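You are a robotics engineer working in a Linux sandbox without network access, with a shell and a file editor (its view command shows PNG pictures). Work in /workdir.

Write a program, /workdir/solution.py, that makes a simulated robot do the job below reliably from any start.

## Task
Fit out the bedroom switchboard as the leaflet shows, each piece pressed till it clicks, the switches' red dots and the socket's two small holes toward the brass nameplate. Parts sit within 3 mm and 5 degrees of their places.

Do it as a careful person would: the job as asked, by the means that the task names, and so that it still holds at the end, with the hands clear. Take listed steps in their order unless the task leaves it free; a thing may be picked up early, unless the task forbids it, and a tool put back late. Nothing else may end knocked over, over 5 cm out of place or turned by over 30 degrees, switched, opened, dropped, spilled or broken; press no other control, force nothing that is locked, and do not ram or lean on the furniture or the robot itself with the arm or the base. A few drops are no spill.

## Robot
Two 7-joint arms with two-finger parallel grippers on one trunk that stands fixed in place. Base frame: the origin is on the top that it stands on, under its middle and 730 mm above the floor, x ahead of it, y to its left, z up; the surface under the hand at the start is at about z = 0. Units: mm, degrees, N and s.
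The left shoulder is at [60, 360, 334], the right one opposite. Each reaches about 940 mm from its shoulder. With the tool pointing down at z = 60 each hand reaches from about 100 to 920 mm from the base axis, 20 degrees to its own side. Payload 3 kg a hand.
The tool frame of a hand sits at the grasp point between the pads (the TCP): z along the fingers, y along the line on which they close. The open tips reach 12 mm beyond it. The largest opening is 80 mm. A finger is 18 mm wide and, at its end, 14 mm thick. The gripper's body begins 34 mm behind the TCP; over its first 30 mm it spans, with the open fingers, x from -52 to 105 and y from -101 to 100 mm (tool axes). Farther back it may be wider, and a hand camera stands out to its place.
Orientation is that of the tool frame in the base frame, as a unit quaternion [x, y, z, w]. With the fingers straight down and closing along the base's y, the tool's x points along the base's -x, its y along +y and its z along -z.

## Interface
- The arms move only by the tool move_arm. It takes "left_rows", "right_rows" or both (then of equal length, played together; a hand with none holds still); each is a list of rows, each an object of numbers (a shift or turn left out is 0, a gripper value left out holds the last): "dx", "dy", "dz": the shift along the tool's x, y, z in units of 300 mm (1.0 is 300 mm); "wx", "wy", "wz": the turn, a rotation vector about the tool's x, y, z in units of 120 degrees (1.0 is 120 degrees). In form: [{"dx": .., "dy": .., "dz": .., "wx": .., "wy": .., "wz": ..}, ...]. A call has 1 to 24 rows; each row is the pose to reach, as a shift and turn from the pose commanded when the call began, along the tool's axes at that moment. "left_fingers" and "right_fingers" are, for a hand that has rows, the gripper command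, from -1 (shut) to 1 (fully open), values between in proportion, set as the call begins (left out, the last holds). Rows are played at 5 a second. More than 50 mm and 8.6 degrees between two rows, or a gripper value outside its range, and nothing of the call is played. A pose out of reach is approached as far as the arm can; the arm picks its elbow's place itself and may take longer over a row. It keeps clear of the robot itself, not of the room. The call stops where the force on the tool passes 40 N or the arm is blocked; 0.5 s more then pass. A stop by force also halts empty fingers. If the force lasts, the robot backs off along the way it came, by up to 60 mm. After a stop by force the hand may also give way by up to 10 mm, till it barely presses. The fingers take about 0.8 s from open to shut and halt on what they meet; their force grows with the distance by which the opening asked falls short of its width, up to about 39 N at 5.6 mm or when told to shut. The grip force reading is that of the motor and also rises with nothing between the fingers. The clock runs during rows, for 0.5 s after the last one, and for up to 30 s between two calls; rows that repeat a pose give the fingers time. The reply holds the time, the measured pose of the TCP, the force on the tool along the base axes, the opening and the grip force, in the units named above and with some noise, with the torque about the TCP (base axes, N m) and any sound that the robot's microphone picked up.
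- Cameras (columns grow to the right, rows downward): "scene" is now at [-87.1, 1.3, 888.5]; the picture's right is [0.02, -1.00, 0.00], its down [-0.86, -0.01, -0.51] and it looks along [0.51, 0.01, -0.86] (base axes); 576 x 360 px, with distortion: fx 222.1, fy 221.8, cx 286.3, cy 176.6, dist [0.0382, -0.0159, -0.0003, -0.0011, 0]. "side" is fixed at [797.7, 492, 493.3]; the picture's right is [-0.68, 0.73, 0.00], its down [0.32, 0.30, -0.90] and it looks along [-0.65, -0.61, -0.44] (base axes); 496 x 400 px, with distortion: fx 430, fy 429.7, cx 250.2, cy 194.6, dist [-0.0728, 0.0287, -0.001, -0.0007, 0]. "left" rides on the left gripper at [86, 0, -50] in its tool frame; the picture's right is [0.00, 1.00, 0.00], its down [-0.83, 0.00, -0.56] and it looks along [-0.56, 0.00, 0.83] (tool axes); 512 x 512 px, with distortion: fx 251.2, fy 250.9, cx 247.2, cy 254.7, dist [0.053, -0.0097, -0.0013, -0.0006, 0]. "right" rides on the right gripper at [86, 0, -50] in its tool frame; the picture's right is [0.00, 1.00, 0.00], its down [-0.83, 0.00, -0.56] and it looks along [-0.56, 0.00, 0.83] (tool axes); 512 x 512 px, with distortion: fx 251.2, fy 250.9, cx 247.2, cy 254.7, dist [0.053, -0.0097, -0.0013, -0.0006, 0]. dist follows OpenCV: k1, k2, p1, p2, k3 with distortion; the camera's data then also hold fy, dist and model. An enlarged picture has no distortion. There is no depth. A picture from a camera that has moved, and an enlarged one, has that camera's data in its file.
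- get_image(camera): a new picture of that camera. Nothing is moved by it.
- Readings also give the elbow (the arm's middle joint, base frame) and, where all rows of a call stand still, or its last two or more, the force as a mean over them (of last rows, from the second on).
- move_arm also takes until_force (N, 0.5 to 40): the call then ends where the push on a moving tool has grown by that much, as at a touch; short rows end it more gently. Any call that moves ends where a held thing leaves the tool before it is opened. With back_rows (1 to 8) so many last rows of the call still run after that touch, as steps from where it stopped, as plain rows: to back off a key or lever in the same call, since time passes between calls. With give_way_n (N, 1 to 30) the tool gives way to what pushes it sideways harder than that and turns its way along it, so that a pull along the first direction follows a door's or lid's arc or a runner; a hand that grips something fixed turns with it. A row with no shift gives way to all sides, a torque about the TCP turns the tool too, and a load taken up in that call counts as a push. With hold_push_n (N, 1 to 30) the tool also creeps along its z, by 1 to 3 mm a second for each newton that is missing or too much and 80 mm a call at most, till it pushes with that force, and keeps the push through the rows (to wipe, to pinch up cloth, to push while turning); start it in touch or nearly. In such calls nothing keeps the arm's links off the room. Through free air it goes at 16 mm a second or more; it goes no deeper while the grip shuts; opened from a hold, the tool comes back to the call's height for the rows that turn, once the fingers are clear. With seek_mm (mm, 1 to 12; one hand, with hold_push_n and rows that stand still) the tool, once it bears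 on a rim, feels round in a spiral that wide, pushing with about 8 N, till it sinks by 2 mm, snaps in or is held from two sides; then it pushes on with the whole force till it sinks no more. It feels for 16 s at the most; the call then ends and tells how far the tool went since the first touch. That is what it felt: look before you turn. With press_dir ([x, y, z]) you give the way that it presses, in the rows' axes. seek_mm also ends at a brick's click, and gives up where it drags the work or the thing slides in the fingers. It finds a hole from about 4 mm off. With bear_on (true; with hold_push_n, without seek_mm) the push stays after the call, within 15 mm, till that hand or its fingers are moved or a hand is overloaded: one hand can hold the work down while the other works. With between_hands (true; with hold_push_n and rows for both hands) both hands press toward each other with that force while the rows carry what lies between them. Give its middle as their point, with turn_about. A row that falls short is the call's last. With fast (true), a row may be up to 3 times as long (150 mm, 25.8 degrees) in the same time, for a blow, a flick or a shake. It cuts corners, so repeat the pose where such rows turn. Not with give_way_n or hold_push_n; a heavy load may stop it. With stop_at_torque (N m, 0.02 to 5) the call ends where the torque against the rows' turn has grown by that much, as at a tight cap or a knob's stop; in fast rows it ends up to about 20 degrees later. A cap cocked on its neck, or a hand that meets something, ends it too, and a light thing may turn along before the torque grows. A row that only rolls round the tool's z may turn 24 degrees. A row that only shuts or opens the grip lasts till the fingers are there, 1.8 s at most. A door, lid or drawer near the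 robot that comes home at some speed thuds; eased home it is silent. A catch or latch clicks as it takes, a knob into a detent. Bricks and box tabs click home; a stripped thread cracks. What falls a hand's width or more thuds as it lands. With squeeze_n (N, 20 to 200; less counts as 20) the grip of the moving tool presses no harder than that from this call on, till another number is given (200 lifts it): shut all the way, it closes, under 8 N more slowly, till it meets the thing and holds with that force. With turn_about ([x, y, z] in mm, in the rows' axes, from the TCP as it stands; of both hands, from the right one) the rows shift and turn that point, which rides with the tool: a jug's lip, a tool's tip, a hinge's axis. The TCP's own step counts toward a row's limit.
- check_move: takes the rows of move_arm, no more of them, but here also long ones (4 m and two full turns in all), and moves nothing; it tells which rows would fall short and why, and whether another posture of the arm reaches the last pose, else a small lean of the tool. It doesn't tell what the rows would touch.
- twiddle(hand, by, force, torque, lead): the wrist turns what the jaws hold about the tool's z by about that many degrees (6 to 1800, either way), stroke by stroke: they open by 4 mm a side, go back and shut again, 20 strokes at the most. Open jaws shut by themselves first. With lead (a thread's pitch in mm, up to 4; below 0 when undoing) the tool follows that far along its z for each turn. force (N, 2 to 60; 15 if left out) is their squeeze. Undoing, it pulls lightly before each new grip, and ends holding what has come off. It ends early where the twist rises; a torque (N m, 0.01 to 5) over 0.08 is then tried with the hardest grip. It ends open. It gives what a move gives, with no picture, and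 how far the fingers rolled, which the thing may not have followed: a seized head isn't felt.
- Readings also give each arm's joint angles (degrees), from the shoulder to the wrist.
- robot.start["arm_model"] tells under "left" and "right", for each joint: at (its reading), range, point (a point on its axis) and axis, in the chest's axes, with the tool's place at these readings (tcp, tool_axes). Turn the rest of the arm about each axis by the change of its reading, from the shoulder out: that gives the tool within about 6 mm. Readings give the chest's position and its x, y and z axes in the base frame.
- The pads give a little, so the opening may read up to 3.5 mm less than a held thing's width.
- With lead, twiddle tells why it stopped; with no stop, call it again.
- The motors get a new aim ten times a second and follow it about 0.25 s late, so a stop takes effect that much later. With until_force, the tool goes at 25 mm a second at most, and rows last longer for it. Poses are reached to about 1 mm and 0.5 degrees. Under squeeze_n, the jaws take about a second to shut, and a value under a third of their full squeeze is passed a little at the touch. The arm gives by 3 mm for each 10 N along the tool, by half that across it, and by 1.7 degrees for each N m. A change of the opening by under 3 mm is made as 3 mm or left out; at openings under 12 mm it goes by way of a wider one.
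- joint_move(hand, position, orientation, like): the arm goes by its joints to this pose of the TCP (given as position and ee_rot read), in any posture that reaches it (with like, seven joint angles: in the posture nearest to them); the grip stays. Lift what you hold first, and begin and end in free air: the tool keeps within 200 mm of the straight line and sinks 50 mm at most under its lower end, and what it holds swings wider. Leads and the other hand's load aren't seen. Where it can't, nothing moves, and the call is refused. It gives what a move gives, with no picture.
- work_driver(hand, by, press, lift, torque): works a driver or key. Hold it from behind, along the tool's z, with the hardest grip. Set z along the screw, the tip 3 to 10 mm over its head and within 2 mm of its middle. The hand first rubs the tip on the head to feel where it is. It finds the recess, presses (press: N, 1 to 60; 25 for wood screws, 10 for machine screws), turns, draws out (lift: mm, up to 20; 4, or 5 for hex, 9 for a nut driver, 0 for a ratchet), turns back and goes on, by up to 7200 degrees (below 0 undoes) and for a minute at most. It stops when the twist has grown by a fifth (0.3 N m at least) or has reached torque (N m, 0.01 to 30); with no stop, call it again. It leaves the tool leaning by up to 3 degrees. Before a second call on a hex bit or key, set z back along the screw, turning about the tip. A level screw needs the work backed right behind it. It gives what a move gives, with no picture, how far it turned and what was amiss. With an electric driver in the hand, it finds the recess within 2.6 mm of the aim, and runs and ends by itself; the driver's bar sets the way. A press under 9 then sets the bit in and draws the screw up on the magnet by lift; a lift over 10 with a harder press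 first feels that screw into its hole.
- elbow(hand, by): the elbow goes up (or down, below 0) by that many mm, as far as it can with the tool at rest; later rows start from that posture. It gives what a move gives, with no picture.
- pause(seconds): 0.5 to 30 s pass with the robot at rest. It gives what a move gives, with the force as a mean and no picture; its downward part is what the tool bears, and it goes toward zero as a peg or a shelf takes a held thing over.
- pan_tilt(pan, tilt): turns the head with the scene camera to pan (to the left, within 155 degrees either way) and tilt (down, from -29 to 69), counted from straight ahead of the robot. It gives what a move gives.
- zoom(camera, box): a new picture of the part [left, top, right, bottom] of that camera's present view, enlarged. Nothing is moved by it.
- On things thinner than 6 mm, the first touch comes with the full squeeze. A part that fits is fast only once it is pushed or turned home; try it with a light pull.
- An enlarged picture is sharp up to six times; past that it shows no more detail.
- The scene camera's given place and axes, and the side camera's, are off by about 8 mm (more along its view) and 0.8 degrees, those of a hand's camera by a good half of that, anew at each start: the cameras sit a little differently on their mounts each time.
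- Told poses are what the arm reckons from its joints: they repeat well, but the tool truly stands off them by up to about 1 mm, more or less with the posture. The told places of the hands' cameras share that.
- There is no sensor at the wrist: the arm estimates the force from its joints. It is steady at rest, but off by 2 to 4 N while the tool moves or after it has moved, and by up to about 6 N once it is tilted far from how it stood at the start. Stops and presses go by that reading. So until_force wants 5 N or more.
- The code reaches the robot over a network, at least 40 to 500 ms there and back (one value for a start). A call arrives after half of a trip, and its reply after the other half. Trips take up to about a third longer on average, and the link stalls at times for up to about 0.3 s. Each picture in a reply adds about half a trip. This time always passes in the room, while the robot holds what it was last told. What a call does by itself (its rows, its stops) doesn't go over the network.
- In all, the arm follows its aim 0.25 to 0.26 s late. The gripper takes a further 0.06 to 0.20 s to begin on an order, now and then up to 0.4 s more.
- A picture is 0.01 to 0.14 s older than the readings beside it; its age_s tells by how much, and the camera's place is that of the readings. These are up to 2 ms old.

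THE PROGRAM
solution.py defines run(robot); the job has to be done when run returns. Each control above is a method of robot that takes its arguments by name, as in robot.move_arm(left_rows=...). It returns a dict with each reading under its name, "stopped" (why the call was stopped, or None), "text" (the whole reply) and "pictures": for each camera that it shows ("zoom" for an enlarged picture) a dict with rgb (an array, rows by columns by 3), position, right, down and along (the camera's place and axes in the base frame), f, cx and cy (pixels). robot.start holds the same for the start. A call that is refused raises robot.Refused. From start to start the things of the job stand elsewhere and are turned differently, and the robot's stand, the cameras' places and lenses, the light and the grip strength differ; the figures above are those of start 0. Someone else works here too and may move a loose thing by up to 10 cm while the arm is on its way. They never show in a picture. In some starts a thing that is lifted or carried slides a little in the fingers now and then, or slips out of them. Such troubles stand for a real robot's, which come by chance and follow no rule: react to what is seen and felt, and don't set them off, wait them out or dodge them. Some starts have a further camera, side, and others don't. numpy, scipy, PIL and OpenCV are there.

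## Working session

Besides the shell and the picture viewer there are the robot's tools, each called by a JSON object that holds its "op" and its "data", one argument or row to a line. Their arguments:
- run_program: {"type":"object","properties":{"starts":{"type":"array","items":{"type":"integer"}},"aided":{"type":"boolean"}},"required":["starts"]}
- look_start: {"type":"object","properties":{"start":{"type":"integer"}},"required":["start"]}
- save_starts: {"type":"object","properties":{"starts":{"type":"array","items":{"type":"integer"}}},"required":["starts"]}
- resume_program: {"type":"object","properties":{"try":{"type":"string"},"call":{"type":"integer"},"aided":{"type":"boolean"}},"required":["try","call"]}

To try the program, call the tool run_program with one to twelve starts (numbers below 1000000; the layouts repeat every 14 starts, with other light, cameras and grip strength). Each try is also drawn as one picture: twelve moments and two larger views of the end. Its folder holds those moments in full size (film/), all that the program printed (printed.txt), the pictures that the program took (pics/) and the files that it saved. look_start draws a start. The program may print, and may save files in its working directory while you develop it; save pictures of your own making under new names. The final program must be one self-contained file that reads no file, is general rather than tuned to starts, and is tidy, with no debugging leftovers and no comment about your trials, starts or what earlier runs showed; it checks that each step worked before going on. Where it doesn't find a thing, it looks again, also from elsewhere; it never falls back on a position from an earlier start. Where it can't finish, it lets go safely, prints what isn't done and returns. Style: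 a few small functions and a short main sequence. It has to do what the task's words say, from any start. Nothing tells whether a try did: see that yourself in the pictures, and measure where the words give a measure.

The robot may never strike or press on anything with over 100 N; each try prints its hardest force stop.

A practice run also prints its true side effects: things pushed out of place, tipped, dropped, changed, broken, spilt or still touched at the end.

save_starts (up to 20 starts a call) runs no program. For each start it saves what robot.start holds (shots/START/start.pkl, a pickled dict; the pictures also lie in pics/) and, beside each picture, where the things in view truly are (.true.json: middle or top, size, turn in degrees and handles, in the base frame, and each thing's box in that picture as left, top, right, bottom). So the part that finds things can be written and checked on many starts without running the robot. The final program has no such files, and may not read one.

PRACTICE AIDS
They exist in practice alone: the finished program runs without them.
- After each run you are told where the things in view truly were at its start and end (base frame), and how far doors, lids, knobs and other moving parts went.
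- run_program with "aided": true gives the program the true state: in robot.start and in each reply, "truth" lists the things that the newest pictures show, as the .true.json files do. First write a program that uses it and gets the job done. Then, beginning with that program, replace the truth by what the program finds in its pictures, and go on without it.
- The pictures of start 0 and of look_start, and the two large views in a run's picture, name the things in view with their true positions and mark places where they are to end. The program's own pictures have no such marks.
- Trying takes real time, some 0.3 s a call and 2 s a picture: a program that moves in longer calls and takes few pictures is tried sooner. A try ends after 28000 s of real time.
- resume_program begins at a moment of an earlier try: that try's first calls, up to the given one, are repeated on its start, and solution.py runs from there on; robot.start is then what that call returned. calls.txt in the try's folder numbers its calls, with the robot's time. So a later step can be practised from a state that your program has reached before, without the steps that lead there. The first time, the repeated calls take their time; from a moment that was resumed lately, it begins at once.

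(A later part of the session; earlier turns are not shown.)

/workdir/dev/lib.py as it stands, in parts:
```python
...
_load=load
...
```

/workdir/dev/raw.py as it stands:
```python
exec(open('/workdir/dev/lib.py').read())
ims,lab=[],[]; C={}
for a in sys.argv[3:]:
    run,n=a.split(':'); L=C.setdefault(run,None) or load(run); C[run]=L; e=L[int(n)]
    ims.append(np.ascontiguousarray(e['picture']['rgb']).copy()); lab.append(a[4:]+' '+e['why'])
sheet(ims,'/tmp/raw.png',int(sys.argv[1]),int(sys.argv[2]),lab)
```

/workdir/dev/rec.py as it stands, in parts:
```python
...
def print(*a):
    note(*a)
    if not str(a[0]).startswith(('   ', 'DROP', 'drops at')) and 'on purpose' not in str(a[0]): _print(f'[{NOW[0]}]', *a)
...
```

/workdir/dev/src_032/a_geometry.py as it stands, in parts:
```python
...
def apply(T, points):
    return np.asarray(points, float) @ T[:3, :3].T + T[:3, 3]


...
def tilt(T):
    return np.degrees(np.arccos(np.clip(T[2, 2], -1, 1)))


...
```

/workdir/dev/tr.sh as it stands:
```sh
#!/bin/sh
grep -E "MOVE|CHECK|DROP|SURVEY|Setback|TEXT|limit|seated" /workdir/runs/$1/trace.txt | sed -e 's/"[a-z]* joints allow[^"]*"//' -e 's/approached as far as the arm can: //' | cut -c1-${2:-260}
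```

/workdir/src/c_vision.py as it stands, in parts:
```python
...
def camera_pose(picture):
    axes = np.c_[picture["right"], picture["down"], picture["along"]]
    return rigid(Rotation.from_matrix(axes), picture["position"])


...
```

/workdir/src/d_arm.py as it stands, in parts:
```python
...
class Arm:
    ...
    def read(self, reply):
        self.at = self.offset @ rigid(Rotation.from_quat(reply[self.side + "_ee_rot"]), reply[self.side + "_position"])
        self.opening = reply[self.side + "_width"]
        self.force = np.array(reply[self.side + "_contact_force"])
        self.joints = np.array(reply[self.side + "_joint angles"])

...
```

{"op": "run_program", "data": {
  "starts": [104,105,106,107,108,109,110,111,112,113,114,115],
  "aided": true
}}

```text
start 104: the program ran to its end; ended at 2871 s after 1122 calls; force stops 0; side effects: none; picture: runs/033_start104/film.png
truly, at the start (base frame, mm): empty switchboard middle [217.0, -129.0, 26.0], turned -80.0 degrees; indicator module middle [365.0, 240.0, 26.0], turned -81.0 degrees; bell module middle [204.0, 174.0, 26.0], turned -81.0 degrees; socket module middle [280.0, 236.0, 24.0], turned -81.0 degrees; regulator module middle [295.0, 138.0, 29.0], turned -81.0 degrees; switch module middle [193.0, 243.0, 27.0], turned -81.0 degrees; switch module middle [215.0, 105.0, 27.0], turned 99.0 degrees; switch module middle [378.0, 161.0, 27.0], turned -81.0 degrees; cover frame middle [299.0, -395.0, 21.0], turned 8.0 degrees; fan knob middle [253.0, -498.0, 17.0], turned -82.0 degrees; night light middle [396.0, -477.0, 45.0], turned -82.0 degrees; switchboard leaflet middle [585.0, -205.0, 133.0], turned -87.0 degrees; cover board middle [305.0, -440.0, 13.0], turned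 -82.0 degrees
truly, at the end (base frame, mm): empty switchboard middle [217.0, -128.0, 26.0], turned -80.0 degrees; indicator module middle [201.0, -37.0, 50.0], turned -80.0 degrees; bell module middle [221.0, -150.0, 50.0], turned -80.0 degrees; socket module middle [211.0, -94.0, 48.0], turned -80.0 degrees; regulator module middle [230.0, -207.0, 53.0], turned 100.0 degrees; switch module middle [217.0, -128.0, 51.0], turned -80.0 degrees; switch module middle [205.0, -60.0, 51.0], turned -80.0 degrees; switch module middle [225.0, -173.0, 51.0], turned -81.0 degrees; cover frame middle [217.0, -128.0, 57.0], turned -80.0 degrees; fan knob middle [230.0, -207.0, 73.0], turned 19.0 degrees; night light middle [63.0, -58.0, 13.0], turned 173.0 degrees; cover board middle [305.0, -440.0, 13.0], turned -82.0 degrees
[306] Setback: the switch is not where it was.
[651] Setback: no light was found.
[707] Setback: no light was found.
[757] Setback: no light was found.
[808] Setback: no light was found.
[865] Setback: no light was found.
[916] Setback: no light was found.
[965] Setback: no light was found.
[1023] Setback: no light was found.
[1072] Setback: no light was found.
[1121] Setback: no light was found.
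[1122] Not fitted: light.
[1122] views 488 sim 2871s real 6223s cpu 1090s

start 105: the program ran to its end; ended at 1958 s after 582 calls; force stops 0; side effects: none; picture: runs/033_start105/film.png
truly, at the start (base frame, mm): empty switchboard middle [209.0, -86.0, 26.0], turned -81.0 degrees; indicator module middle [380.0, 245.0, 26.0], turned -90.0 degrees; bell module middle [210.0, 205.0, 26.0], turned -90.0 degrees; socket module middle [295.0, 255.0, 24.0], turned -90.0 degrees; regulator module middle [295.0, 155.0, 29.0], turned -90.0 degrees; switch module middle [210.0, 275.0, 27.0], turned -90.0 degrees; switch module middle [210.0, 135.0, 27.0], turned 90.0 degrees; switch module middle [380.0, 165.0, 27.0], turned -90.0 degrees; cover frame middle [310.0, -332.0, 21.0], turned -5.0 degrees; fan knob middle [242.0, -421.0, 17.0], turned -95.0 degrees; night light middle [386.0, -435.0, 45.0], turned -95.0 degrees; switchboard leaflet middle [584.0, -112.0, 133.0], turned -89.0 degrees; cover board middle [306.0, -377.0, 13.0], turned -95.0 degrees
truly, at the end (base frame, mm): empty switchboard middle [209.0, -86.0, 26.0], turned -81.0 degrees; indicator module middle [380.0, 245.0, 26.0], turned -90.0 degrees; bell module middle [210.0, 205.0, 26.0], turned -90.0 degrees; socket module middle [203.0, -52.0, 59.0], turned -81.0 degrees; regulator module middle [295.0, 155.0, 29.0], turned -90.0 degrees; switch module middle [210.0, 275.0, 27.0], turned -90.0 degrees; switch module middle [210.0, 135.0, 27.0], turned 90.0 degrees; switch module middle [380.0, 165.0, 27.0], turned -90.0 degrees; cover frame middle [310.0, -332.0, 21.0], turned -5.0 degrees; fan knob middle [242.0, -421.0, 17.0], turned -95.0 degrees; night light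 middle [386.0, -435.0, 45.0], turned -95.0 degrees; cover board middle [306.0, -377.0, 13.0], turned -95.0 degrees
[128] Setback: no socket was found.
[194] Setback: the socket is not where it was.
[250] Setback: no socket was found.
[304] Setback: no socket was found.
[364] Setback: no socket was found.
[411] Setback: the socket is not where it was.
[463] Setback: no socket was found.
[522] Setback: no socket was found.
[579] Setback: no socket was found.
[582] Not fitted: socket, regulator, indicator, bell, switch, switch, switch, frame, knob, light.
[582] views 319 sim 1958s real 4678s cpu 1085s

start 106: the program ran to its end; ended at 1825 s after 843 calls; force stops 0; side effects: none; picture: runs/033_start106/film.png
truly, at the start (base frame, mm): empty switchboard middle [214.0, -74.0, 26.0], turned -89.0 degrees; indicator module middle [373.0, 272.0, 26.0], turned -91.0 degrees; bell module middle [202.0, 237.0, 26.0], turned -91.0 degrees; socket module middle [288.0, 284.0, 24.0], turned -91.0 degrees; regulator module middle [286.0, 184.0, 29.0], turned -91.0 degrees; switch module middle [204.0, 306.0, 27.0], turned -91.0 degrees; switch module middle [200.0, 167.0, 27.0], turned 89.0 degrees; switch module middle [371.0, 192.0, 27.0], turned -91.0 degrees; cover frame middle [329.0, -332.0, 21.0], turned -15.0 degrees; fan knob middle [247.0, -409.0, 17.0], turned -105.0 degrees; night light middle [387.0, -445.0, 45.0], turned -105.0 degrees; switchboard leaflet middle [590.0, -77.0, 133.0], turned -90.0 degrees; cover board middle [318.0, -376.0, 13.0], turned -105.0 degrees; module board middle [287.0, 234.0, 4.0], turned -91.0 degrees
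truly, at the end (base frame, mm): empty switchboard middle [211.0, -73.0, 26.0], turned -90.0 degrees; indicator module middle [212.0, 19.0, 50.0], turned -90.0 degrees; bell module middle [212.0, -96.0, 50.0], turned 90.0 degrees; socket module middle [211.0, -38.0, 48.0], turned -90.0 degrees; regulator module middle [211.0, -153.0, 53.0], turned 90.0 degrees; switch module middle [212.0, -119.0, 51.0], turned -91.0 degrees; switch module middle [212.0, -73.0, 51.0], turned -90.0 degrees; switch module middle [212.0, -4.0, 52.0], turned -90.0 degrees; cover frame middle [211.0, -73.0, 57.0], turned 90.0 degrees; fan knob middle [211.0, -153.0, 73.0], turned 99.0 degrees; night light middle [202.0, -38.0, 83.0], turned 90.0 degrees; cover board middle [318.0, -376.0, 13.0], turned -105.0 degrees
[251] Setback: the right hand did not arrive (stopped in row 15 (right hand): the held thing left the tool; the commanded pose is now the measured one).
[302] Setback: the right hand did not arrive (stopped in row 3 (right hand): the held thing left the tool; the commanded pose is now the measured one).
[843] All pieces are in place.
[843] views 275 sim 1824s real 4092s cpu 354s

start 107: the program ran to its end; ended at 1176 s after 641 calls; force stops 0; side effects: none; picture: runs/033_start107/film.png
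truly, at the start (base frame, mm): empty switchboard middle [201.0, -74.0, 26.0], turned -93.0 degrees; indicator module middle [380.0, 245.0, 26.0], turned -90.0 degrees; bell module middle [210.0, 205.0, 26.0], turned -90.0 degrees; socket module middle [295.0, 255.0, 24.0], turned -90.0 degrees; regulator module middle [295.0, 155.0, 29.0], turned -90.0 degrees; switch module middle [210.0, 275.0, 27.0], turned -90.0 degrees; switch module middle [210.0, 135.0, 27.0], turned 90.0 degrees; switch module middle [380.0, 165.0, 27.0], turned -90.0 degrees; cover frame middle [299.0, -326.0, 21.0], turned 2.0 degrees; fan knob middle [243.0, -423.0, 17.0], turned -88.0 degrees; night light middle [388.0, -418.0, 45.0], turned -88.0 degrees; switchboard leaflet middle [566.0, 40.0, 133.0], turned -94.0 degrees; cover board middle [301.0, -371.0, 13.0], turned -88.0 degrees; module board middle [295.0, 205.0, 4.0], turned -90.0 degrees
truly, at the end (base frame, mm): empty switchboard middle [202.0, -75.0, 26.0], turned -93.0 degrees; indicator module middle [208.0, 17.0, 50.0], turned -94.0 degrees; bell module middle [201.0, -98.0, 50.0], turned 86.0 degrees; socket module middle [204.0, -40.0, 48.0], turned -94.0 degrees; regulator module middle [197.0, -155.0, 53.0], turned -94.0 degrees; switch module middle [202.0, -75.0, 51.0], turned -94.0 degrees; switch module middle [200.0, -121.0, 51.0], turned -93.0 degrees; switch module middle [206.0, -6.0, 51.0], turned -93.0 degrees; cover frame middle [202.0, -75.0, 57.0], turned 86.0 degrees; fan knob middle [197.0, -155.0, 73.0], turned -32.0 degrees; night light middle [195.0, -39.0, 83.0], turned 86.0 degrees; cover board middle [300.0, -370.0, 13.0], turned -88.0 degrees
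[158] Setback: the indicator is not where it was.
[641] All pieces are in place.
[641] views 201 sim 1176s real 2679s cpu 152s

start 108: the program ran to its end; ended at 1649 s after 796 calls; force stops 0; side effects: none; picture: runs/033_start108/film.png
truly, at the start (base frame, mm): empty switchboard middle [216.0, -18.0, 26.0], turned -91.0 degrees; indicator module middle [362.0, 324.0, 26.0], turned -82.0 degrees; bell module middle [199.0, 262.0, 26.0], turned -82.0 degrees; socket module middle [276.0, 322.0, 24.0], turned -82.0 degrees; regulator module middle [290.0, 223.0, 29.0], turned -82.0 degrees; switch module middle [190.0, 331.0, 27.0], turned -82.0 degrees; switch module middle [208.0, 192.0, 27.0], turned 98.0 degrees; switch module middle [372.0, 244.0, 27.0], turned -82.0 degrees; cover frame middle [333.0, -254.0, 21.0], turned -8.0 degrees; fan knob middle [260.0, -339.0, 17.0], turned -98.0 degrees; night light middle [404.0, -361.0, 45.0], turned -98.0 degrees; switchboard leaflet middle [590.0, -30.0, 133.0], turned -90.0 degrees; module board middle [283.0, 273.0, 4.0], turned -82.0 degrees; cover board middle [327.0, -299.0, 13.0], turned -98.0 degrees
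truly, at the end (base frame, mm): empty switchboard middle [218.0, -17.0, 26.0], turned -91.0 degrees; indicator module middle [220.0, 75.0, 50.0], turned 89.0 degrees; bell module middle [218.0, -40.0, 50.0], turned -91.0 degrees; socket module middle [218.0, 18.0, 48.0], turned -91.0 degrees; regulator module middle [216.0, -97.0, 53.0], turned -91.0 degrees; switch module middle [218.0, -17.0, 51.0], turned -91.0 degrees; switch module middle [217.0, -63.0, 51.0], turned -91.0 degrees; switch module middle [220.0, 52.0, 51.0], turned -91.0 degrees; cover frame middle [218.0, -17.0, 57.0], turned 89.0 degrees; fan knob middle [216.0, -97.0, 73.0], turned 169.0 degrees; night light middle [210.0, 18.0, 83.0], turned 89.0 degrees
[77] Setback: the regulator is not where it was.
[703] Setback: the left hand did not arrive (stopped in row 9 (left hand): the held thing left the tool; the commanded pose is now the measured one).
[796] All pieces are in place.
[796] views 241 sim 1649s real 3642s cpu 292s

start 109: the program ran to its end; ended at 843 s after 466 calls; force stops 1, the hardest at 44 N; side effects: none; picture: runs/033_start109/film.png
truly, at the start (base frame, mm): empty switchboard middle [208.0, -68.0, 26.0], turned -92.0 degrees; indicator module middle [373.0, 265.0, 26.0], turned -94.0 degrees; bell module middle [200.0, 238.0, 26.0], turned -94.0 degrees; socket module middle [289.0, 281.0, 24.0], turned -94.0 degrees; regulator module middle [281.0, 182.0, 29.0], turned -94.0 degrees; switch module middle [206.0, 308.0, 27.0], turned -94.0 degrees; switch module middle [195.0, 168.0, 27.0], turned 86.0 degrees; switch module middle [367.0, 185.0, 27.0], turned -94.0 degrees; cover frame middle [299.0, -332.0, 21.0], turned 9.0 degrees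; fan knob middle [255.0, -435.0, 17.0], turned -81.0 degrees; night light middle [398.0, -412.0, 45.0], turned -81.0 degrees; switchboard leaflet middle [594.0, -75.0, 133.0], turned -91.0 degrees; cover board middle [306.0, -376.0, 13.0], turned -81.0 degrees; module board middle [285.0, 231.0, 4.0], turned -94.0 degrees
truly, at the end (base frame, mm): empty switchboard middle [209.0, -68.0, 26.0], turned -92.0 degrees; indicator module middle [213.0, 24.0, 50.0], turned -92.0 degrees; bell module middle [209.0, -91.0, 50.0], turned -92.0 degrees; socket module middle [210.0, -33.0, 48.0], turned -92.0 degrees; regulator module middle [206.0, -148.0, 53.0], turned 88.0 degrees; switch module middle [209.0, -68.0, 51.0], turned -92.0 degrees; switch module middle [212.0, 1.0, 51.0], turned -92.0 degrees; switch module middle [208.0, -114.0, 51.0], turned -92.0 degrees; cover frame middle [209.0, -68.0, 57.0], turned 88.0 degrees; fan knob middle [206.0, -148.0, 73.0], turned 100.0 degrees; night light middle [201.0, -32.0, 83.0], turned 88.0 degrees; cover board middle [306.0, -376.0, 13.0], turned -81.0 degrees
[466] All pieces are in place.
[466] views 126 sim 843s real 2018s cpu 118s

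start 110: the program ran to its end; ended at 1705 s after 790 calls; force stops 0; side effects: none; picture: runs/033_start110/film.png
truly, at the start (base frame, mm): empty switchboard middle [220.0, 17.0, 26.0], turned -95.0 degrees; indicator module middle [379.0, 335.0, 26.0], turned -92.0 degrees; bell module middle [208.0, 300.0, 26.0], turned -92.0 degrees; socket module middle [294.0, 348.0, 24.0], turned -92.0 degrees; regulator module middle [292.0, 248.0, 29.0], turned -92.0 degrees; switch module middle [210.0, 370.0, 27.0], turned -92.0 degrees; switch module middle [206.0, 230.0, 27.0], turned 88.0 degrees; switch module middle [377.0, 255.0, 27.0], turned -92.0 degrees; cover frame middle [304.0, -230.0, 21.0], turned -6.0 degrees; fan knob middle [234.0, -318.0, 17.0], turned -96.0 degrees; night light middle [379.0, -333.0, 45.0], turned -96.0 degrees; switchboard leaflet middle [589.0, 28.0, 133.0], turned -91.0 degrees; cover board middle [299.0, -274.0, 13.0], turned -96.0 degrees; module board middle [293.0, 298.0, 4.0], turned -92.0 degrees
truly, at the end (base frame, mm): empty switchboard middle [221.0, 16.0, 26.0], turned -95.0 degrees; indicator module middle [229.0, 108.0, 50.0], turned 85.0 degrees; bell module middle [220.0, -7.0, 50.0], turned -95.0 degrees; socket module middle [224.0, 51.0, 48.0], turned -95.0 degrees; regulator module middle [214.0, -64.0, 53.0], turned -95.0 degrees; switch module middle [218.0, -30.0, 51.0], turned -95.0 degrees; switch module middle [221.0, 16.0, 51.0], turned -95.0 degrees; switch module middle [227.0, 85.0, 51.0], turned -95.0 degrees; cover frame middle [221.0, 16.0, 57.0], turned -95.0 degrees; fan knob middle [214.0, -64.0, 73.0], turned 174.0 degrees; night light middle [215.0, 52.0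, 83.0], turned 85.0 degrees
[158] Setback: the indicator is not where it was.
[408] Setback: the left hand did not arrive (stopped in row 4 (left hand): the held thing left the tool; the commanded pose is now the measured one).
[685] Setback: the hand met something on its way down to the light.
[714] Setback: the hand met something on its way down to the light.
[737] Setback: the hand met something on its way down to the light.
[790] All pieces are in place.
[790] views 247 sim 1705s real 3902s cpu 391s

start 111: the program ran to its end; ended at 1858 s after 525 calls; force stops 0; side effects: none; picture: runs/033_start111/film.png
truly, at the start (base frame, mm): empty switchboard middle [216.0, 21.0, 26.0], turned -101.0 degrees; indicator module middle [373.0, 368.0, 26.0], turned -86.0 degrees; bell module middle [206.0, 316.0, 26.0], turned -86.0 degrees; socket module middle [287.0, 372.0, 24.0], turned -86.0 degrees; regulator module middle [294.0, 272.0, 29.0], turned -86.0 degrees; switch module middle [201.0, 386.0, 27.0], turned -86.0 degrees; switch module middle [211.0, 246.0, 27.0], turned 94.0 degrees; switch module middle [378.0, 288.0, 27.0], turned -86.0 degrees; cover frame middle [313.0, -223.0, 21.0], turned 1.0 degrees; fan knob middle [254.0, -318.0, 17.0], turned -89.0 degrees; night light middle [399.0, -317.0, 45.0], turned -89.0 degrees; switchboard leaflet middle [570.0, 6.0, 133.0], turned -90.0 degrees; module board middle [291.0, 322.0, 4.0], turned -86.0 degrees
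truly, at the end (base frame, mm): empty switchboard middle [216.0, 21.0, 26.0], turned -101.0 degrees; indicator module middle [373.0, 368.0, 26.0], turned -86.0 degrees; bell module middle [206.0, 316.0, 26.0], turned -86.0 degrees; socket module middle [213.0, 199.0, 23.0], turned -161.0 degrees; regulator module middle [294.0, 272.0, 29.0], turned -86.0 degrees; switch module middle [201.0, 386.0, 27.0], turned -86.0 degrees; switch module middle [211.0, 247.0, 27.0], turned 94.0 degrees; switch module middle [378.0, 288.0, 27.0], turned -86.0 degrees; cover frame middle [313.0, -223.0, 21.0], turned 1.0 degrees; fan knob middle [254.0, -318.0, 17.0], turned -89.0 degrees; night light middle [399.0, -317.0, 45.0], turned -89.0 degrees; module board middle [291.0, 322.0, 4.0], turned -86.0 degrees
[124] Setback: the socket is not where it was.
[179] Setback: no socket was found.
[219] Setback: no hand can get at the socket.
[275] Setback: no socket was found.
[331] Setback: no socket was found.
[370] Setback: no hand can get at the socket.
[427] Setback: no socket was found.
[483] Setback: no socket was found.
[524] Setback: no hand can get at the socket.
[525] Not fitted: socket, regulator, indicator, bell, switch, switch, switch, frame, knob, light.
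[525] views 302 sim 1858s real 4458s cpu 1075s

start 112: the program ran to its end; ended at 2207 s after 963 calls; force stops 0; side effects: none; picture: runs/033_start112/film.png
truly, at the start (base frame, mm): empty switchboard middle [210.0, -84.0, 26.0], turned -91.0 degrees; indicator module middle [380.0, 245.0, 26.0], turned -90.0 degrees; bell module middle [210.0, 205.0, 26.0], turned -90.0 degrees; socket module middle [295.0, 255.0, 24.0], turned -90.0 degrees; regulator module middle [295.0, 155.0, 29.0], turned -90.0 degrees; switch module middle [210.0, 275.0, 27.0], turned -90.0 degrees; switch module middle [210.0, 135.0, 27.0], turned 90.0 degrees; switch module middle [380.0, 165.0, 27.0], turned -90.0 degrees; cover frame middle [306.0, -314.0, 21.0], turned 4.0 degrees; fan knob middle [253.0, -414.0, 17.0], turned -86.0 degrees; night light middle [398.0, -403.0, 45.0], turned -86.0 degrees; switchboard leaflet middle [557.0, -19.0, 133.0], turned -89.0 degrees; cover board middle [309.0, -359.0, 13.0], turned -86.0 degrees; module board middle [295.0, 205.0, 4.0], turned -90.0 degrees
truly, at the end (base frame, mm): empty switchboard middle [211.0, -84.0, 26.0], turned -91.0 degrees; indicator module middle [213.0, 8.0, 50.0], turned -91.0 degrees; bell module middle [211.0, -107.0, 50.0], turned 89.0 degrees; socket module middle [211.0, -49.0, 48.0], turned -91.0 degrees; regulator module middle [209.0, -164.0, 53.0], turned 89.0 degrees; switch module middle [210.0, -130.0, 51.0], turned -92.0 degrees; switch module middle [211.0, -84.0, 51.0], turned -91.0 degrees; switch module middle [212.0, -15.0, 51.0], turned -91.0 degrees; cover frame middle [211.0, -84.0, 57.0], turned 89.0 degrees; fan knob middle [209.0, -164.0, 73.0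], turned 58.0 degrees; night light middle [202.0, -50.0, 83.0], turned 89.0 degrees; cover board middle [309.0, -359.0, 13.0], turned -86.0 degrees
[277] Setback: the switch is not where it was.
[421] Setback: the hand met something on its way down to the switch.
[453] Setback: the left hand did not arrive (stopped in row 12 (left hand): the held thing left the tool; the commanded pose is now the measured one).
[564] Setback: the left hand did not arrive (stopped in row 17 (left hand): the held thing left the tool; the commanded pose is now the measured one).
[636] Setback: the left hand did not arrive (stopped in row 16 (left hand): the held thing left the tool; the commanded pose is now the measured one).
[963] All pieces are in place.
[963] views 313 sim 2207s real 4745s cpu 434s

start 113: the program ran to its end; ended at 2226 s after 968 calls; force stops 0; side effects: none; picture: runs/033_start113/film.png
truly, at the start (base frame, mm): empty switchboard middle [209.0, 20.0, 26.0], turned -103.0 degrees; indicator module middle [373.0, 359.0, 26.0], turned -85.0 degrees; bell module middle [207.0, 304.0, 26.0], turned -85.0 degrees; socket module middle [287.0, 362.0, 24.0], turned -85.0 degrees; regulator module middle [296.0, 262.0, 29.0], turned -85.0 degrees; switch module middle [201.0, 374.0, 27.0], turned -85.0 degrees; switch module middle [213.0, 235.0, 27.0], turned 95.0 degrees; switch module middle [380.0, 279.0, 27.0], turned -85.0 degrees; cover frame middle [317.0, -238.0, 21.0], turned 11.0 degrees; fan knob middle [277.0, -343.0, 17.0], turned -79.0 degrees; night light middle [419.0, -315.0, 45.0], turned -79.0 degrees; switchboard leaflet middle [596.0, 38.0, 133.0], turned -91.0 degrees; cover board middle [326.0, -283.0, 13.0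], turned -79.0 degrees; module board middle [292.0, 312.0, 4.0], turned -85.0 degrees
truly, at the end (base frame, mm): empty switchboard middle [210.0, 18.0, 26.0], turned -103.0 degrees; indicator module middle [230.0, 108.0, 50.0], turned 77.0 degrees; bell module middle [205.0, -4.0, 51.0], turned -103.0 degrees; socket module middle [217.0, 52.0, 48.0], turned -103.0 degrees; regulator module middle [192.0, -60.0, 53.0], turned 77.0 degrees; switch module middle [210.0, 18.0, 51.0], turned -103.0 degrees; switch module middle [225.0, 86.0, 51.0], turned -103.0 degrees; switch module middle [200.0, -27.0, 51.0], turned -103.0 degrees; cover frame middle [210.0, 18.0, 57.0], turned 78.0 degrees; fan knob middle [192.0, -60.0, 73.0], turned -152.0 degrees; night light middle [487.0, 59.0, 20.0], turned 8.0 degrees
[191] Setback: the right hand did not arrive (stopped in row 23 (right hand): the held thing left the tool; the commanded pose is now the measured one).
[646] Setback: the left hand did not arrive (stopped in row 4 (left hand): the held thing left the tool; the commanded pose is now the measured one).
[703] Setback: no light was found.
[736] Setback: no hand can get at the light.
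[757] Setback: no hand can get at the light.
[805] Setback: no light was found.
[838] Setback: no hand can get at the light.
[862] Setback: no hand can get at the light.
[911] Setback: no light was found.
[944] Setback: no hand can get at the light.
[967] Setback: no hand can get at the light.
[968] Not fitted: light.
[968] views 383 sim 2226s real 4921s cpu 675s

start 114: the program ran to its end; ended at 1892 s after 753 calls; force stops 1, the hardest at 40 N; side effects: none; picture: runs/033_start114/film.png
truly, at the start (base frame, mm): empty switchboard middle [220.0, 18.0, 26.0], turned -99.0 degrees; indicator module middle [378.0, 339.0, 26.0], turned -92.0 degrees; bell module middle [207.0, 305.0, 26.0], turned -92.0 degrees; socket module middle [294.0, 352.0, 24.0], turned -92.0 degrees; regulator module middle [290.0, 252.0, 29.0], turned -92.0 degrees; switch module middle [209.0, 375.0, 27.0], turned -92.0 degrees; switch module middle [205.0, 235.0, 27.0], turned 88.0 degrees; switch module middle [375.0, 259.0, 27.0], turned -92.0 degrees; cover frame middle [340.0, -232.0, 21.0], turned -3.0 degrees; fan knob middle [275.0, -323.0, 17.0], turned -93.0 degrees; night light middle [419.0, -332.0, 45.0], turned -93.0 degrees; switchboard leaflet middle [595.0, 21.0, 133.0], turned -91.0 degrees; module board middle [292.0, 302.0, 4.0], turned -92.0 degrees
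truly, at the end (base frame, mm): empty switchboard middle [220.0, 18.0, 26.0], turned -99.0 degrees; indicator module middle [234.0, 109.0, 50.0], turned -99.0 degrees; bell module middle [216.0, -5.0, 50.0], turned -99.0 degrees; socket module middle [225.0, 52.0, 48.0], turned -99.0 degrees; regulator module middle [207.0, -61.0, 53.0], turned -99.0 degrees; switch module middle [213.0, -27.0, 51.0], turned -99.0 degrees; switch module middle [220.0, 18.0, 51.0], turned -99.0 degrees; switch module middle [231.0, 86.0, 51.0], turned -99.0 degrees; cover frame middle [353.0, 49.0, 5.0], turned -109.0 degrees; fan knob middle [275.0, -323.0, 17.0], turned -93.0 degrees; night light middle [419.0, -332.0, 45.0], turned -93.0 degrees
[294] Setback: the hand met something on its way down to the switch.
[521] Setback: the right hand did not arrive (stopped in row 9 (right hand): the held thing left the tool; the commanded pose is now the measured one).
[555] Setback: the hand met something beside the frame.
[611] Setback: the right hand did not arrive (stopped in row 5 (right hand): the held thing left the tool; the commanded pose is now the measured one).
[639] Setback: the frame is not where it was.
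[658] Setback: no hand can get at the frame.
[673] Setback: no hand can get at the frame.
[689] Setback: no hand can get at the frame.
[704] Setback: no hand can get at the frame.
[721] Setback: no hand can get at the frame.
[737] Setback: no hand can get at the frame.
[752] Setback: no hand can get at the frame.
[753] Not fitted: frame, knob, light.
[753] views 264 sim 1892s real 4100s cpu 442s

start 115: the program ran to its end; ended at 1067 s after 600 calls; force stops 0; side effects: none; picture: runs/033_start115/film.png
truly, at the start (base frame, mm): empty switchboard middle [202.0, -78.0, 26.0], turned -79.0 degrees; indicator module middle [374.0, 255.0, 26.0], turned -89.0 degrees; bell module middle [205.0, 211.0, 26.0], turned -89.0 degrees; socket module middle [289.0, 263.0, 24.0], turned -89.0 degrees; regulator module middle [291.0, 163.0, 29.0], turned -89.0 degrees; switch module middle [203.0, 280.0, 27.0], turned -89.0 degrees; switch module middle [207.0, 141.0, 27.0], turned 91.0 degrees; switch module middle [376.0, 175.0, 27.0], turned -89.0 degrees; cover frame middle [315.0, -336.0, 21.0], turned 8.0 degrees; fan knob middle [269.0, -438.0, 17.0], turned -82.0 degrees; night light middle [413.0, -418.0, 45.0], turned -82.0 degrees; cover board middle [321.0, -380.0, 13.0], turned -82.0 degrees; switchboard leaflet middle [584.0, -76.0, 133.0], turned -90.0 degrees
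truly, at the end (base frame, mm): empty switchboard middle [203.0, -77.0, 26.0], turned -79.0 degrees; indicator module middle [185.0, 13.0, 50.0], turned -79.0 degrees; bell module middle [208.0, -100.0, 51.0], turned 101.0 degrees; socket module middle [196.0, -44.0, 48.0], turned -79.0 degrees; regulator module middle [219.0, -156.0, 53.0], turned 101.0 degrees; switch module middle [212.0, -123.0, 51.0], turned -79.0 degrees; switch module middle [203.0, -77.0, 51.0], turned -79.0 degrees; switch module middle [190.0, -10.0, 52.0], turned -79.0 degrees; cover frame middle [203.0, -77.0, 57.0], turned -79.0 degrees; fan knob middle [219.0, -156.0, 73.0], turned -113.0 degrees; night light middle [187.0, -45.0, 83.0], turned 101.0 degrees; cover board middle [321.0, -380.0, 13.0], turned -82.0 degrees
[104] Setback: the socket is not where it was.
[508] Setback: the knob has slid too far in the fingers.
[600] All pieces are in place.
[600] views 187 sim 1068s real 2570s cpu 173s
```

```bash
cd /workdir; for s in 105 111; do echo == $s; dev/tr.sh 033_start$s 240 | grep -v TEXT | head -14; done; echo == 114; dev/tr.sh 033_start114 240 | grep -v TEXT | tail -26 | head -18; echo == 113;  dev/tr.sh 033_start113 240 | grep -v TEXT | grep -i light | head -10; echo == 104;  dev/tr.sh 033_start104 240 | grep -v TEXT | grep -i light | head -5
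```

```text
== 105
[62 t172] SURVEY 79s v0-34 socket [294 255  25] t0 (true t0 off 1)
[62 t172] MOVE socket [294.4 255.2   8.6] left w45 yaw -0 lean 15 -> seat 9 lean 15 tilt 0>0 0s [-29 -15] [15  5]
[73 t200] DROP socket [207.  -51.7 134.9] row 18 of 20
[75 t204] Setback: dropped on purpose.
[128 t319] SURVEY 101s v38-69  MISSING ['socket'] [('socket', (203.0, -52.0, 59.0), 28)]
[128 t319] Setback: no socket was found.
[180 t488] SURVEY 88s v70-96 socket [ 228 -161   81] t176 (true t28 off 114)
[180 t488] MOVE socket [ 228.7 -160.9   97.2] left w45 yaw -171 lean -56 -> [347.5 -76.2  19.3] -81 lean 52 tilt 176>75 9s [51  0] [-11  -5]
[185 t558] MOVE socket [ 209.4 -162.9   96.3] left w45 yaw -168 lean -58 -> [347.5 -76.2  17.9] -81 lean 52 tilt 175>75 9s [ 72 -18] [-11  -5]
[194 t590] Setback: the socket is not where it was.
[250 t723] SURVEY 155s v100-133  MISSING ['socket'] [('socket', (203.0, -52.0, 59.0), 28)]
[250 t723] Setback: no socket was found.
[304 t951] SURVEY 103s v134-165  MISSING ['socket'] [('socket', (203.0, -52.0, 59.0), 28)]
[304 t951] Setback: no socket was found.
== 111
[46 t124] SURVEY 45s v0-23 socket [289 372  24] t0 (true t0 off 2)
[46 t124] MOVE socket [288.9 371.9   8.1] right w45 yaw 94 lean 0 -> seat 79 lean -0 tilt 0>0 0s [-31 -17] [23  8]
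[47 t124]     CHECK right hand would fall short: row 20 (row 20: the arm would meet the other arm; short by 20.0 mm and 2.0 degrees; another posture of the arm reaches the last pose)
[47 t124] MOVE socket [288.9 371.9   8.1] right w45 yaw -176 lean -0 -> seat 169 lean -0 tilt 0>0 0s [-31 -17] [23  8]
[48 t124]     CHECK right hand would fall short: row 21 (row 21: the arm would meet the other arm; short by 19.0 mm and 5.0 degrees; another posture of the arm reaches the last pose)
[48 t124] MOVE socket [288.9 371.9   8.1] right w45 yaw 4 lean 0 -> seat -11 lean -0 tilt 0>0 0s [-31 -17] [23  8]
[59 t156] DROP socket [263.4 194.5 135.6] row 8 of 14
[61 t160] Setback: dropped on purpose.
[112 t274] SURVEY 95s v27-55 socket [238  94  83] t174 (true t165 off 124)
[112 t274] MOVE socket [239.1  92.3  98.8] right w45 yaw -11 lean -57 -> [348.1 -44.7  18.3] 79 lean 53 tilt 174>68 11s [25 26] [-30 -16]
[114 t341]     CHECK right hand would fall short: row 22, 23, 24 (row 22: the arm would meet the robot's body; short by 0.0 mm and 13.0 degrees; another posture of the arm reaches the last po
[114 t341] MOVE socket [239.1  92.3  98.8] right w45 yaw -101 lean -55 -> [348.1 -44.7  17. ] 79 lean 53 tilt 174>68 11s [-29 -16] [-30 -16]
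[120 t367] MOVE socket [245.   93.6  94.5] right w45 yaw -104 lean -49 -> [347.9 -45.6  17.1] 79 lean 53 tilt 162>60 9s [-29 -16] [ 29 -19]
[124 t386] Setback: the socket is not where it was.
== 114
[521 t1160] Setback: the right hand did not arrive (stopped in row 9 (right hand): the held thing left the tool; the commanded pose is now the measured one).
[547 t1263] SURVEY 52s v168-178 frame [ 348 -182   17] t17 (true t17 off 3)
[547 t1263] MOVE frame [ 347.6 -183.4   13. ] right w60 yaw -2 lean 16 -> seat 80 lean 15 tilt 17>0 0s [24 13] [-8 -4]
[555 t1291] Setback: the hand met something beside the frame.
[579 t1388] SURVEY 54s v181-193 frame [ 347 -183   16] t17 (true t17 off 2)
[579 t1388] MOVE frame [ 347.2 -183.8   11.4] left w60 yaw -1 lean 1 -> [380.   0.   0.] -100 lean -0 tilt 17>0 0s [24 20] [-7 -3]
[597 t1430]     stopped: row 5 (left hand): the force on the tool passed its limit at 40 N (the readings are from after the stop) | heard: None [385.0, 27.6, 15.4] [-0.1, -0.2, -0.2] 58.9
[600 t1435] MOVE frame [380.   0.   0.] right w60 yaw 80 lean 7 -> seat 80 lean 7 tilt 0>0 0s [ 36 -39] [-7 -3]
[611 t1456] Setback: the right hand did not arrive (stopped in row 5 (right hand): the held thing left the tool; the commanded pose is now the measured one).
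[633 t1523] SURVEY 22s v201-208 frame [375  -8   5] t0 (true t0 off 1)
[633 t1523] MOVE frame [374.9  -8.3   0.3] right w60 yaw 71 lean 8 -> seat 80 lean 7 tilt 0>0 0s [35  4] [-7 -3]
[639 t1537] Setback: the frame is not where it was.
[658 t1600] SURVEY 43s v210-219 frame [352  47   5] t0 (true t0 off 2)
[658 t1600] Setback: no hand can get at the frame.
[673 t1678] SURVEY 22s v220-227 frame [353  49   5] t0 (true t0 off 1)
[673 t1678] Setback: no hand can get at the frame.
[689 t1716] SURVEY 1s v228-234 frame [353  49   5] t0 (true t0 off 0)
[689 t1716] Setback: no hand can get at the frame.
== 113
[591 t1098] MOVE light [ 418.1 -315.3   11.3] left w36.2 yaw -169 lean -0 -> seat -12 lean -0 tilt 0>0 0s [ 63 -32] [-33 -17]
[604 t1128] DROP light [244.2 -14.4 135. ] row 22 of 29
[636 t1198] SURVEY 7s v186-199 light [465  29  13] t88 (true t88 off 1)
[636 t1198] MOVE light [456.5  -3.7  11.6] left w64.08493321124102 yaw 21 lean -18 -> [380.2  -1.5  11.6] 122 lean -18 tilt 88>88 0s [16 14] [-33 -17]
[703 t1326] SURVEY 103s v203-235  MISSING ['light'] [('light', (487.0, 59.0, 20.0), 110)]
[703 t1326] Setback: no light was found.
[736 t1483] SURVEY 44s v236-252 light [488  59  21] t111 (true t110 off 2)
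[736 t1483] Setback: no hand can get at the light.
[757 t1547] SURVEY 32s v253-264 light [488  58  21] t111 (true t110 off 2)
[757 t1547] Setback: no hand can get at the light.
== 104
[587 t1134] MOVE light [ 397.3 -477.6   10.9] right w36.2 yaw 8 lean 8 -> seat 9 lean 7 tilt 1>0 0s [21 11] [46 13]
[597 t1154] DROP light [204.8 -95.2 132.7] row 19 of 21
[651 t1256] SURVEY 68s v184-212  MISSING ['light'] [('light', (63.0, -58.0, 13.0), 88)]
[651 t1256] Setback: no light was found.
[707 t1444] SURVEY 86s v213-245  MISSING ['light'] [('light', (63.0, -58.0, 13.0), 88)]
```

```bash
cd /workdir; python3 - <<'E'
exec(open('/workdir/dev/lib.py').read())
def show(run,rng,c):
    L=_load(run)
    for n in rng:
        e=L[n]
        cam=camera_pose(e['picture']); p=apply(inv(cam),[c])[0]; px=e['picture']['f']*p[:2]/p[2]+(e['picture']['cx'],e['picture']['cy'])
        if (abs(px-256)<230).all():
            b=[f for f in sorted(e['fits'],key=lambda f:-f['sure']) if not f['name'].startswith('board')][:2]
            print(run,n,e['why'],px.round(),[(f['T'][:3,3].round().tolist(),round(tilt(f['T'])),round(float(f['sure']),2)) for f in b])
show('033_start105',range(38,97),(203,-52,59))
show('033_start111',range(27,56),(213,199,23))
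E
```

```text
033_start105 38 find_board/lookout [224.  51.] []
033_start105 39 survey/find_board [297.  88.] []
033_start105 51 sweep/lookout [221.  51.] [([294.0, 257.0, 10.0], 0, 0.06), ([294.0, 257.0, 10.0], 0, 0.06)]
033_start105 54 sweep/lookout [45. 90.] []
033_start105 57 sweep/lookout [224.  53.] []
033_start105 58 sweep/lookout [355. 177.] []
033_start105 63 sweep/lookout [262. 153.] [([199.0, -53.0, 42.0], 1, 0.42), ([202.0, -52.0, 47.0], 1, 0.26)]
033_start105 64 identify/look [ 49. 235.] [([242.0, 3.0, 75.0], 79, 0.55), ([242.0, 3.0, 74.0], 79, 0.54)]
033_start105 65 identify/look [348. 268.] [([219.0, -144.0, 62.0], 177, 0.89), ([218.0, -138.0, 87.0], 177, 0.55)]
033_start105 67 identify/look [ 57. 217.] []
033_start105 68 identify/look [356. 250.] []
033_start105 70 find_board/lookout [223.  66.] []
033_start105 71 survey/find_board [288. 115.] []
033_start105 83 sweep/lookout [223.  67.] []
033_start105 87 sweep/lookout [222.  65.] []
033_start105 88 sweep/lookout [100. 190.] []
033_start105 90 sweep/lookout [401. 104.] []
033_start105 94 sweep/lookout [300. 132.] [([201.0, -53.0, 50.0], 1, 0.42), ([201.0, -54.0, 53.0], 1, 0.41)]
033_start105 95 identify/look [ 95. 325.] [([248.0, -14.0, 82.0], 91, 0.52), ([248.0, -14.0, 82.0], 91, 0.52)]
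033_start105 96 identify/look [337. 212.] [([229.0, -161.0, 97.0], 176, 0.82), ([229.0, -161.0, 99.0], 176, 0.8)]
033_start111 27 find_board/lookout [450. 149.] []
033_start111 28 sweep/lookout [158.  62.] [([295.0, 271.0, 7.0], 0, 1.0), ([374.0, 367.0, 7.0], 0, 1.0)]
033_start111 39 sweep/lookout [448. 148.] []
033_start111 40 sweep/lookout [157.  62.] []
033_start111 42 identify/look [234. 257.] [([211.0, 196.0, 30.0], 174, 0.6), ([211.0, 196.0, 30.0], 174, 0.6)]
033_start111 44 sweep/lookout [297. 178.] []
033_start111 45 identify/look [272. 268.] [([192.0, 224.0, 33.0], 179, 0.23), ([193.0, 222.0, 33.0], 179, 0.23)]
033_start111 47 sweep/lookout [450. 149.] []
033_start111 48 identify/look [329. 233.] [([198.0, 216.0, 31.0], 178, 0.2), ([198.0, 217.0, 31.0], 176, 0.2)]
033_start111 53 sweep/lookout [383. 194.] [([220.0, 55.0, 45.0], 0, 0.45), ([221.0, 54.0, 47.0], 0, 0.45)]
033_start111 54 identify/look [479. 274.] [([233.0, 98.0, 64.0], 178, 0.96), ([268.0, 54.0, 69.0], 78, 0.59)]
```

```bash
cd /workdir; python3 dev/raw.py 4 380 033_start105:63 033_start105:64 033_start105:65 033_start105:96 033_start111:42 033_start111:45 033_start111:54 033_start111:44 033_start113:252 033_start114:209 033_start114:210 033_start104:184
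```

```text
(no output)
```

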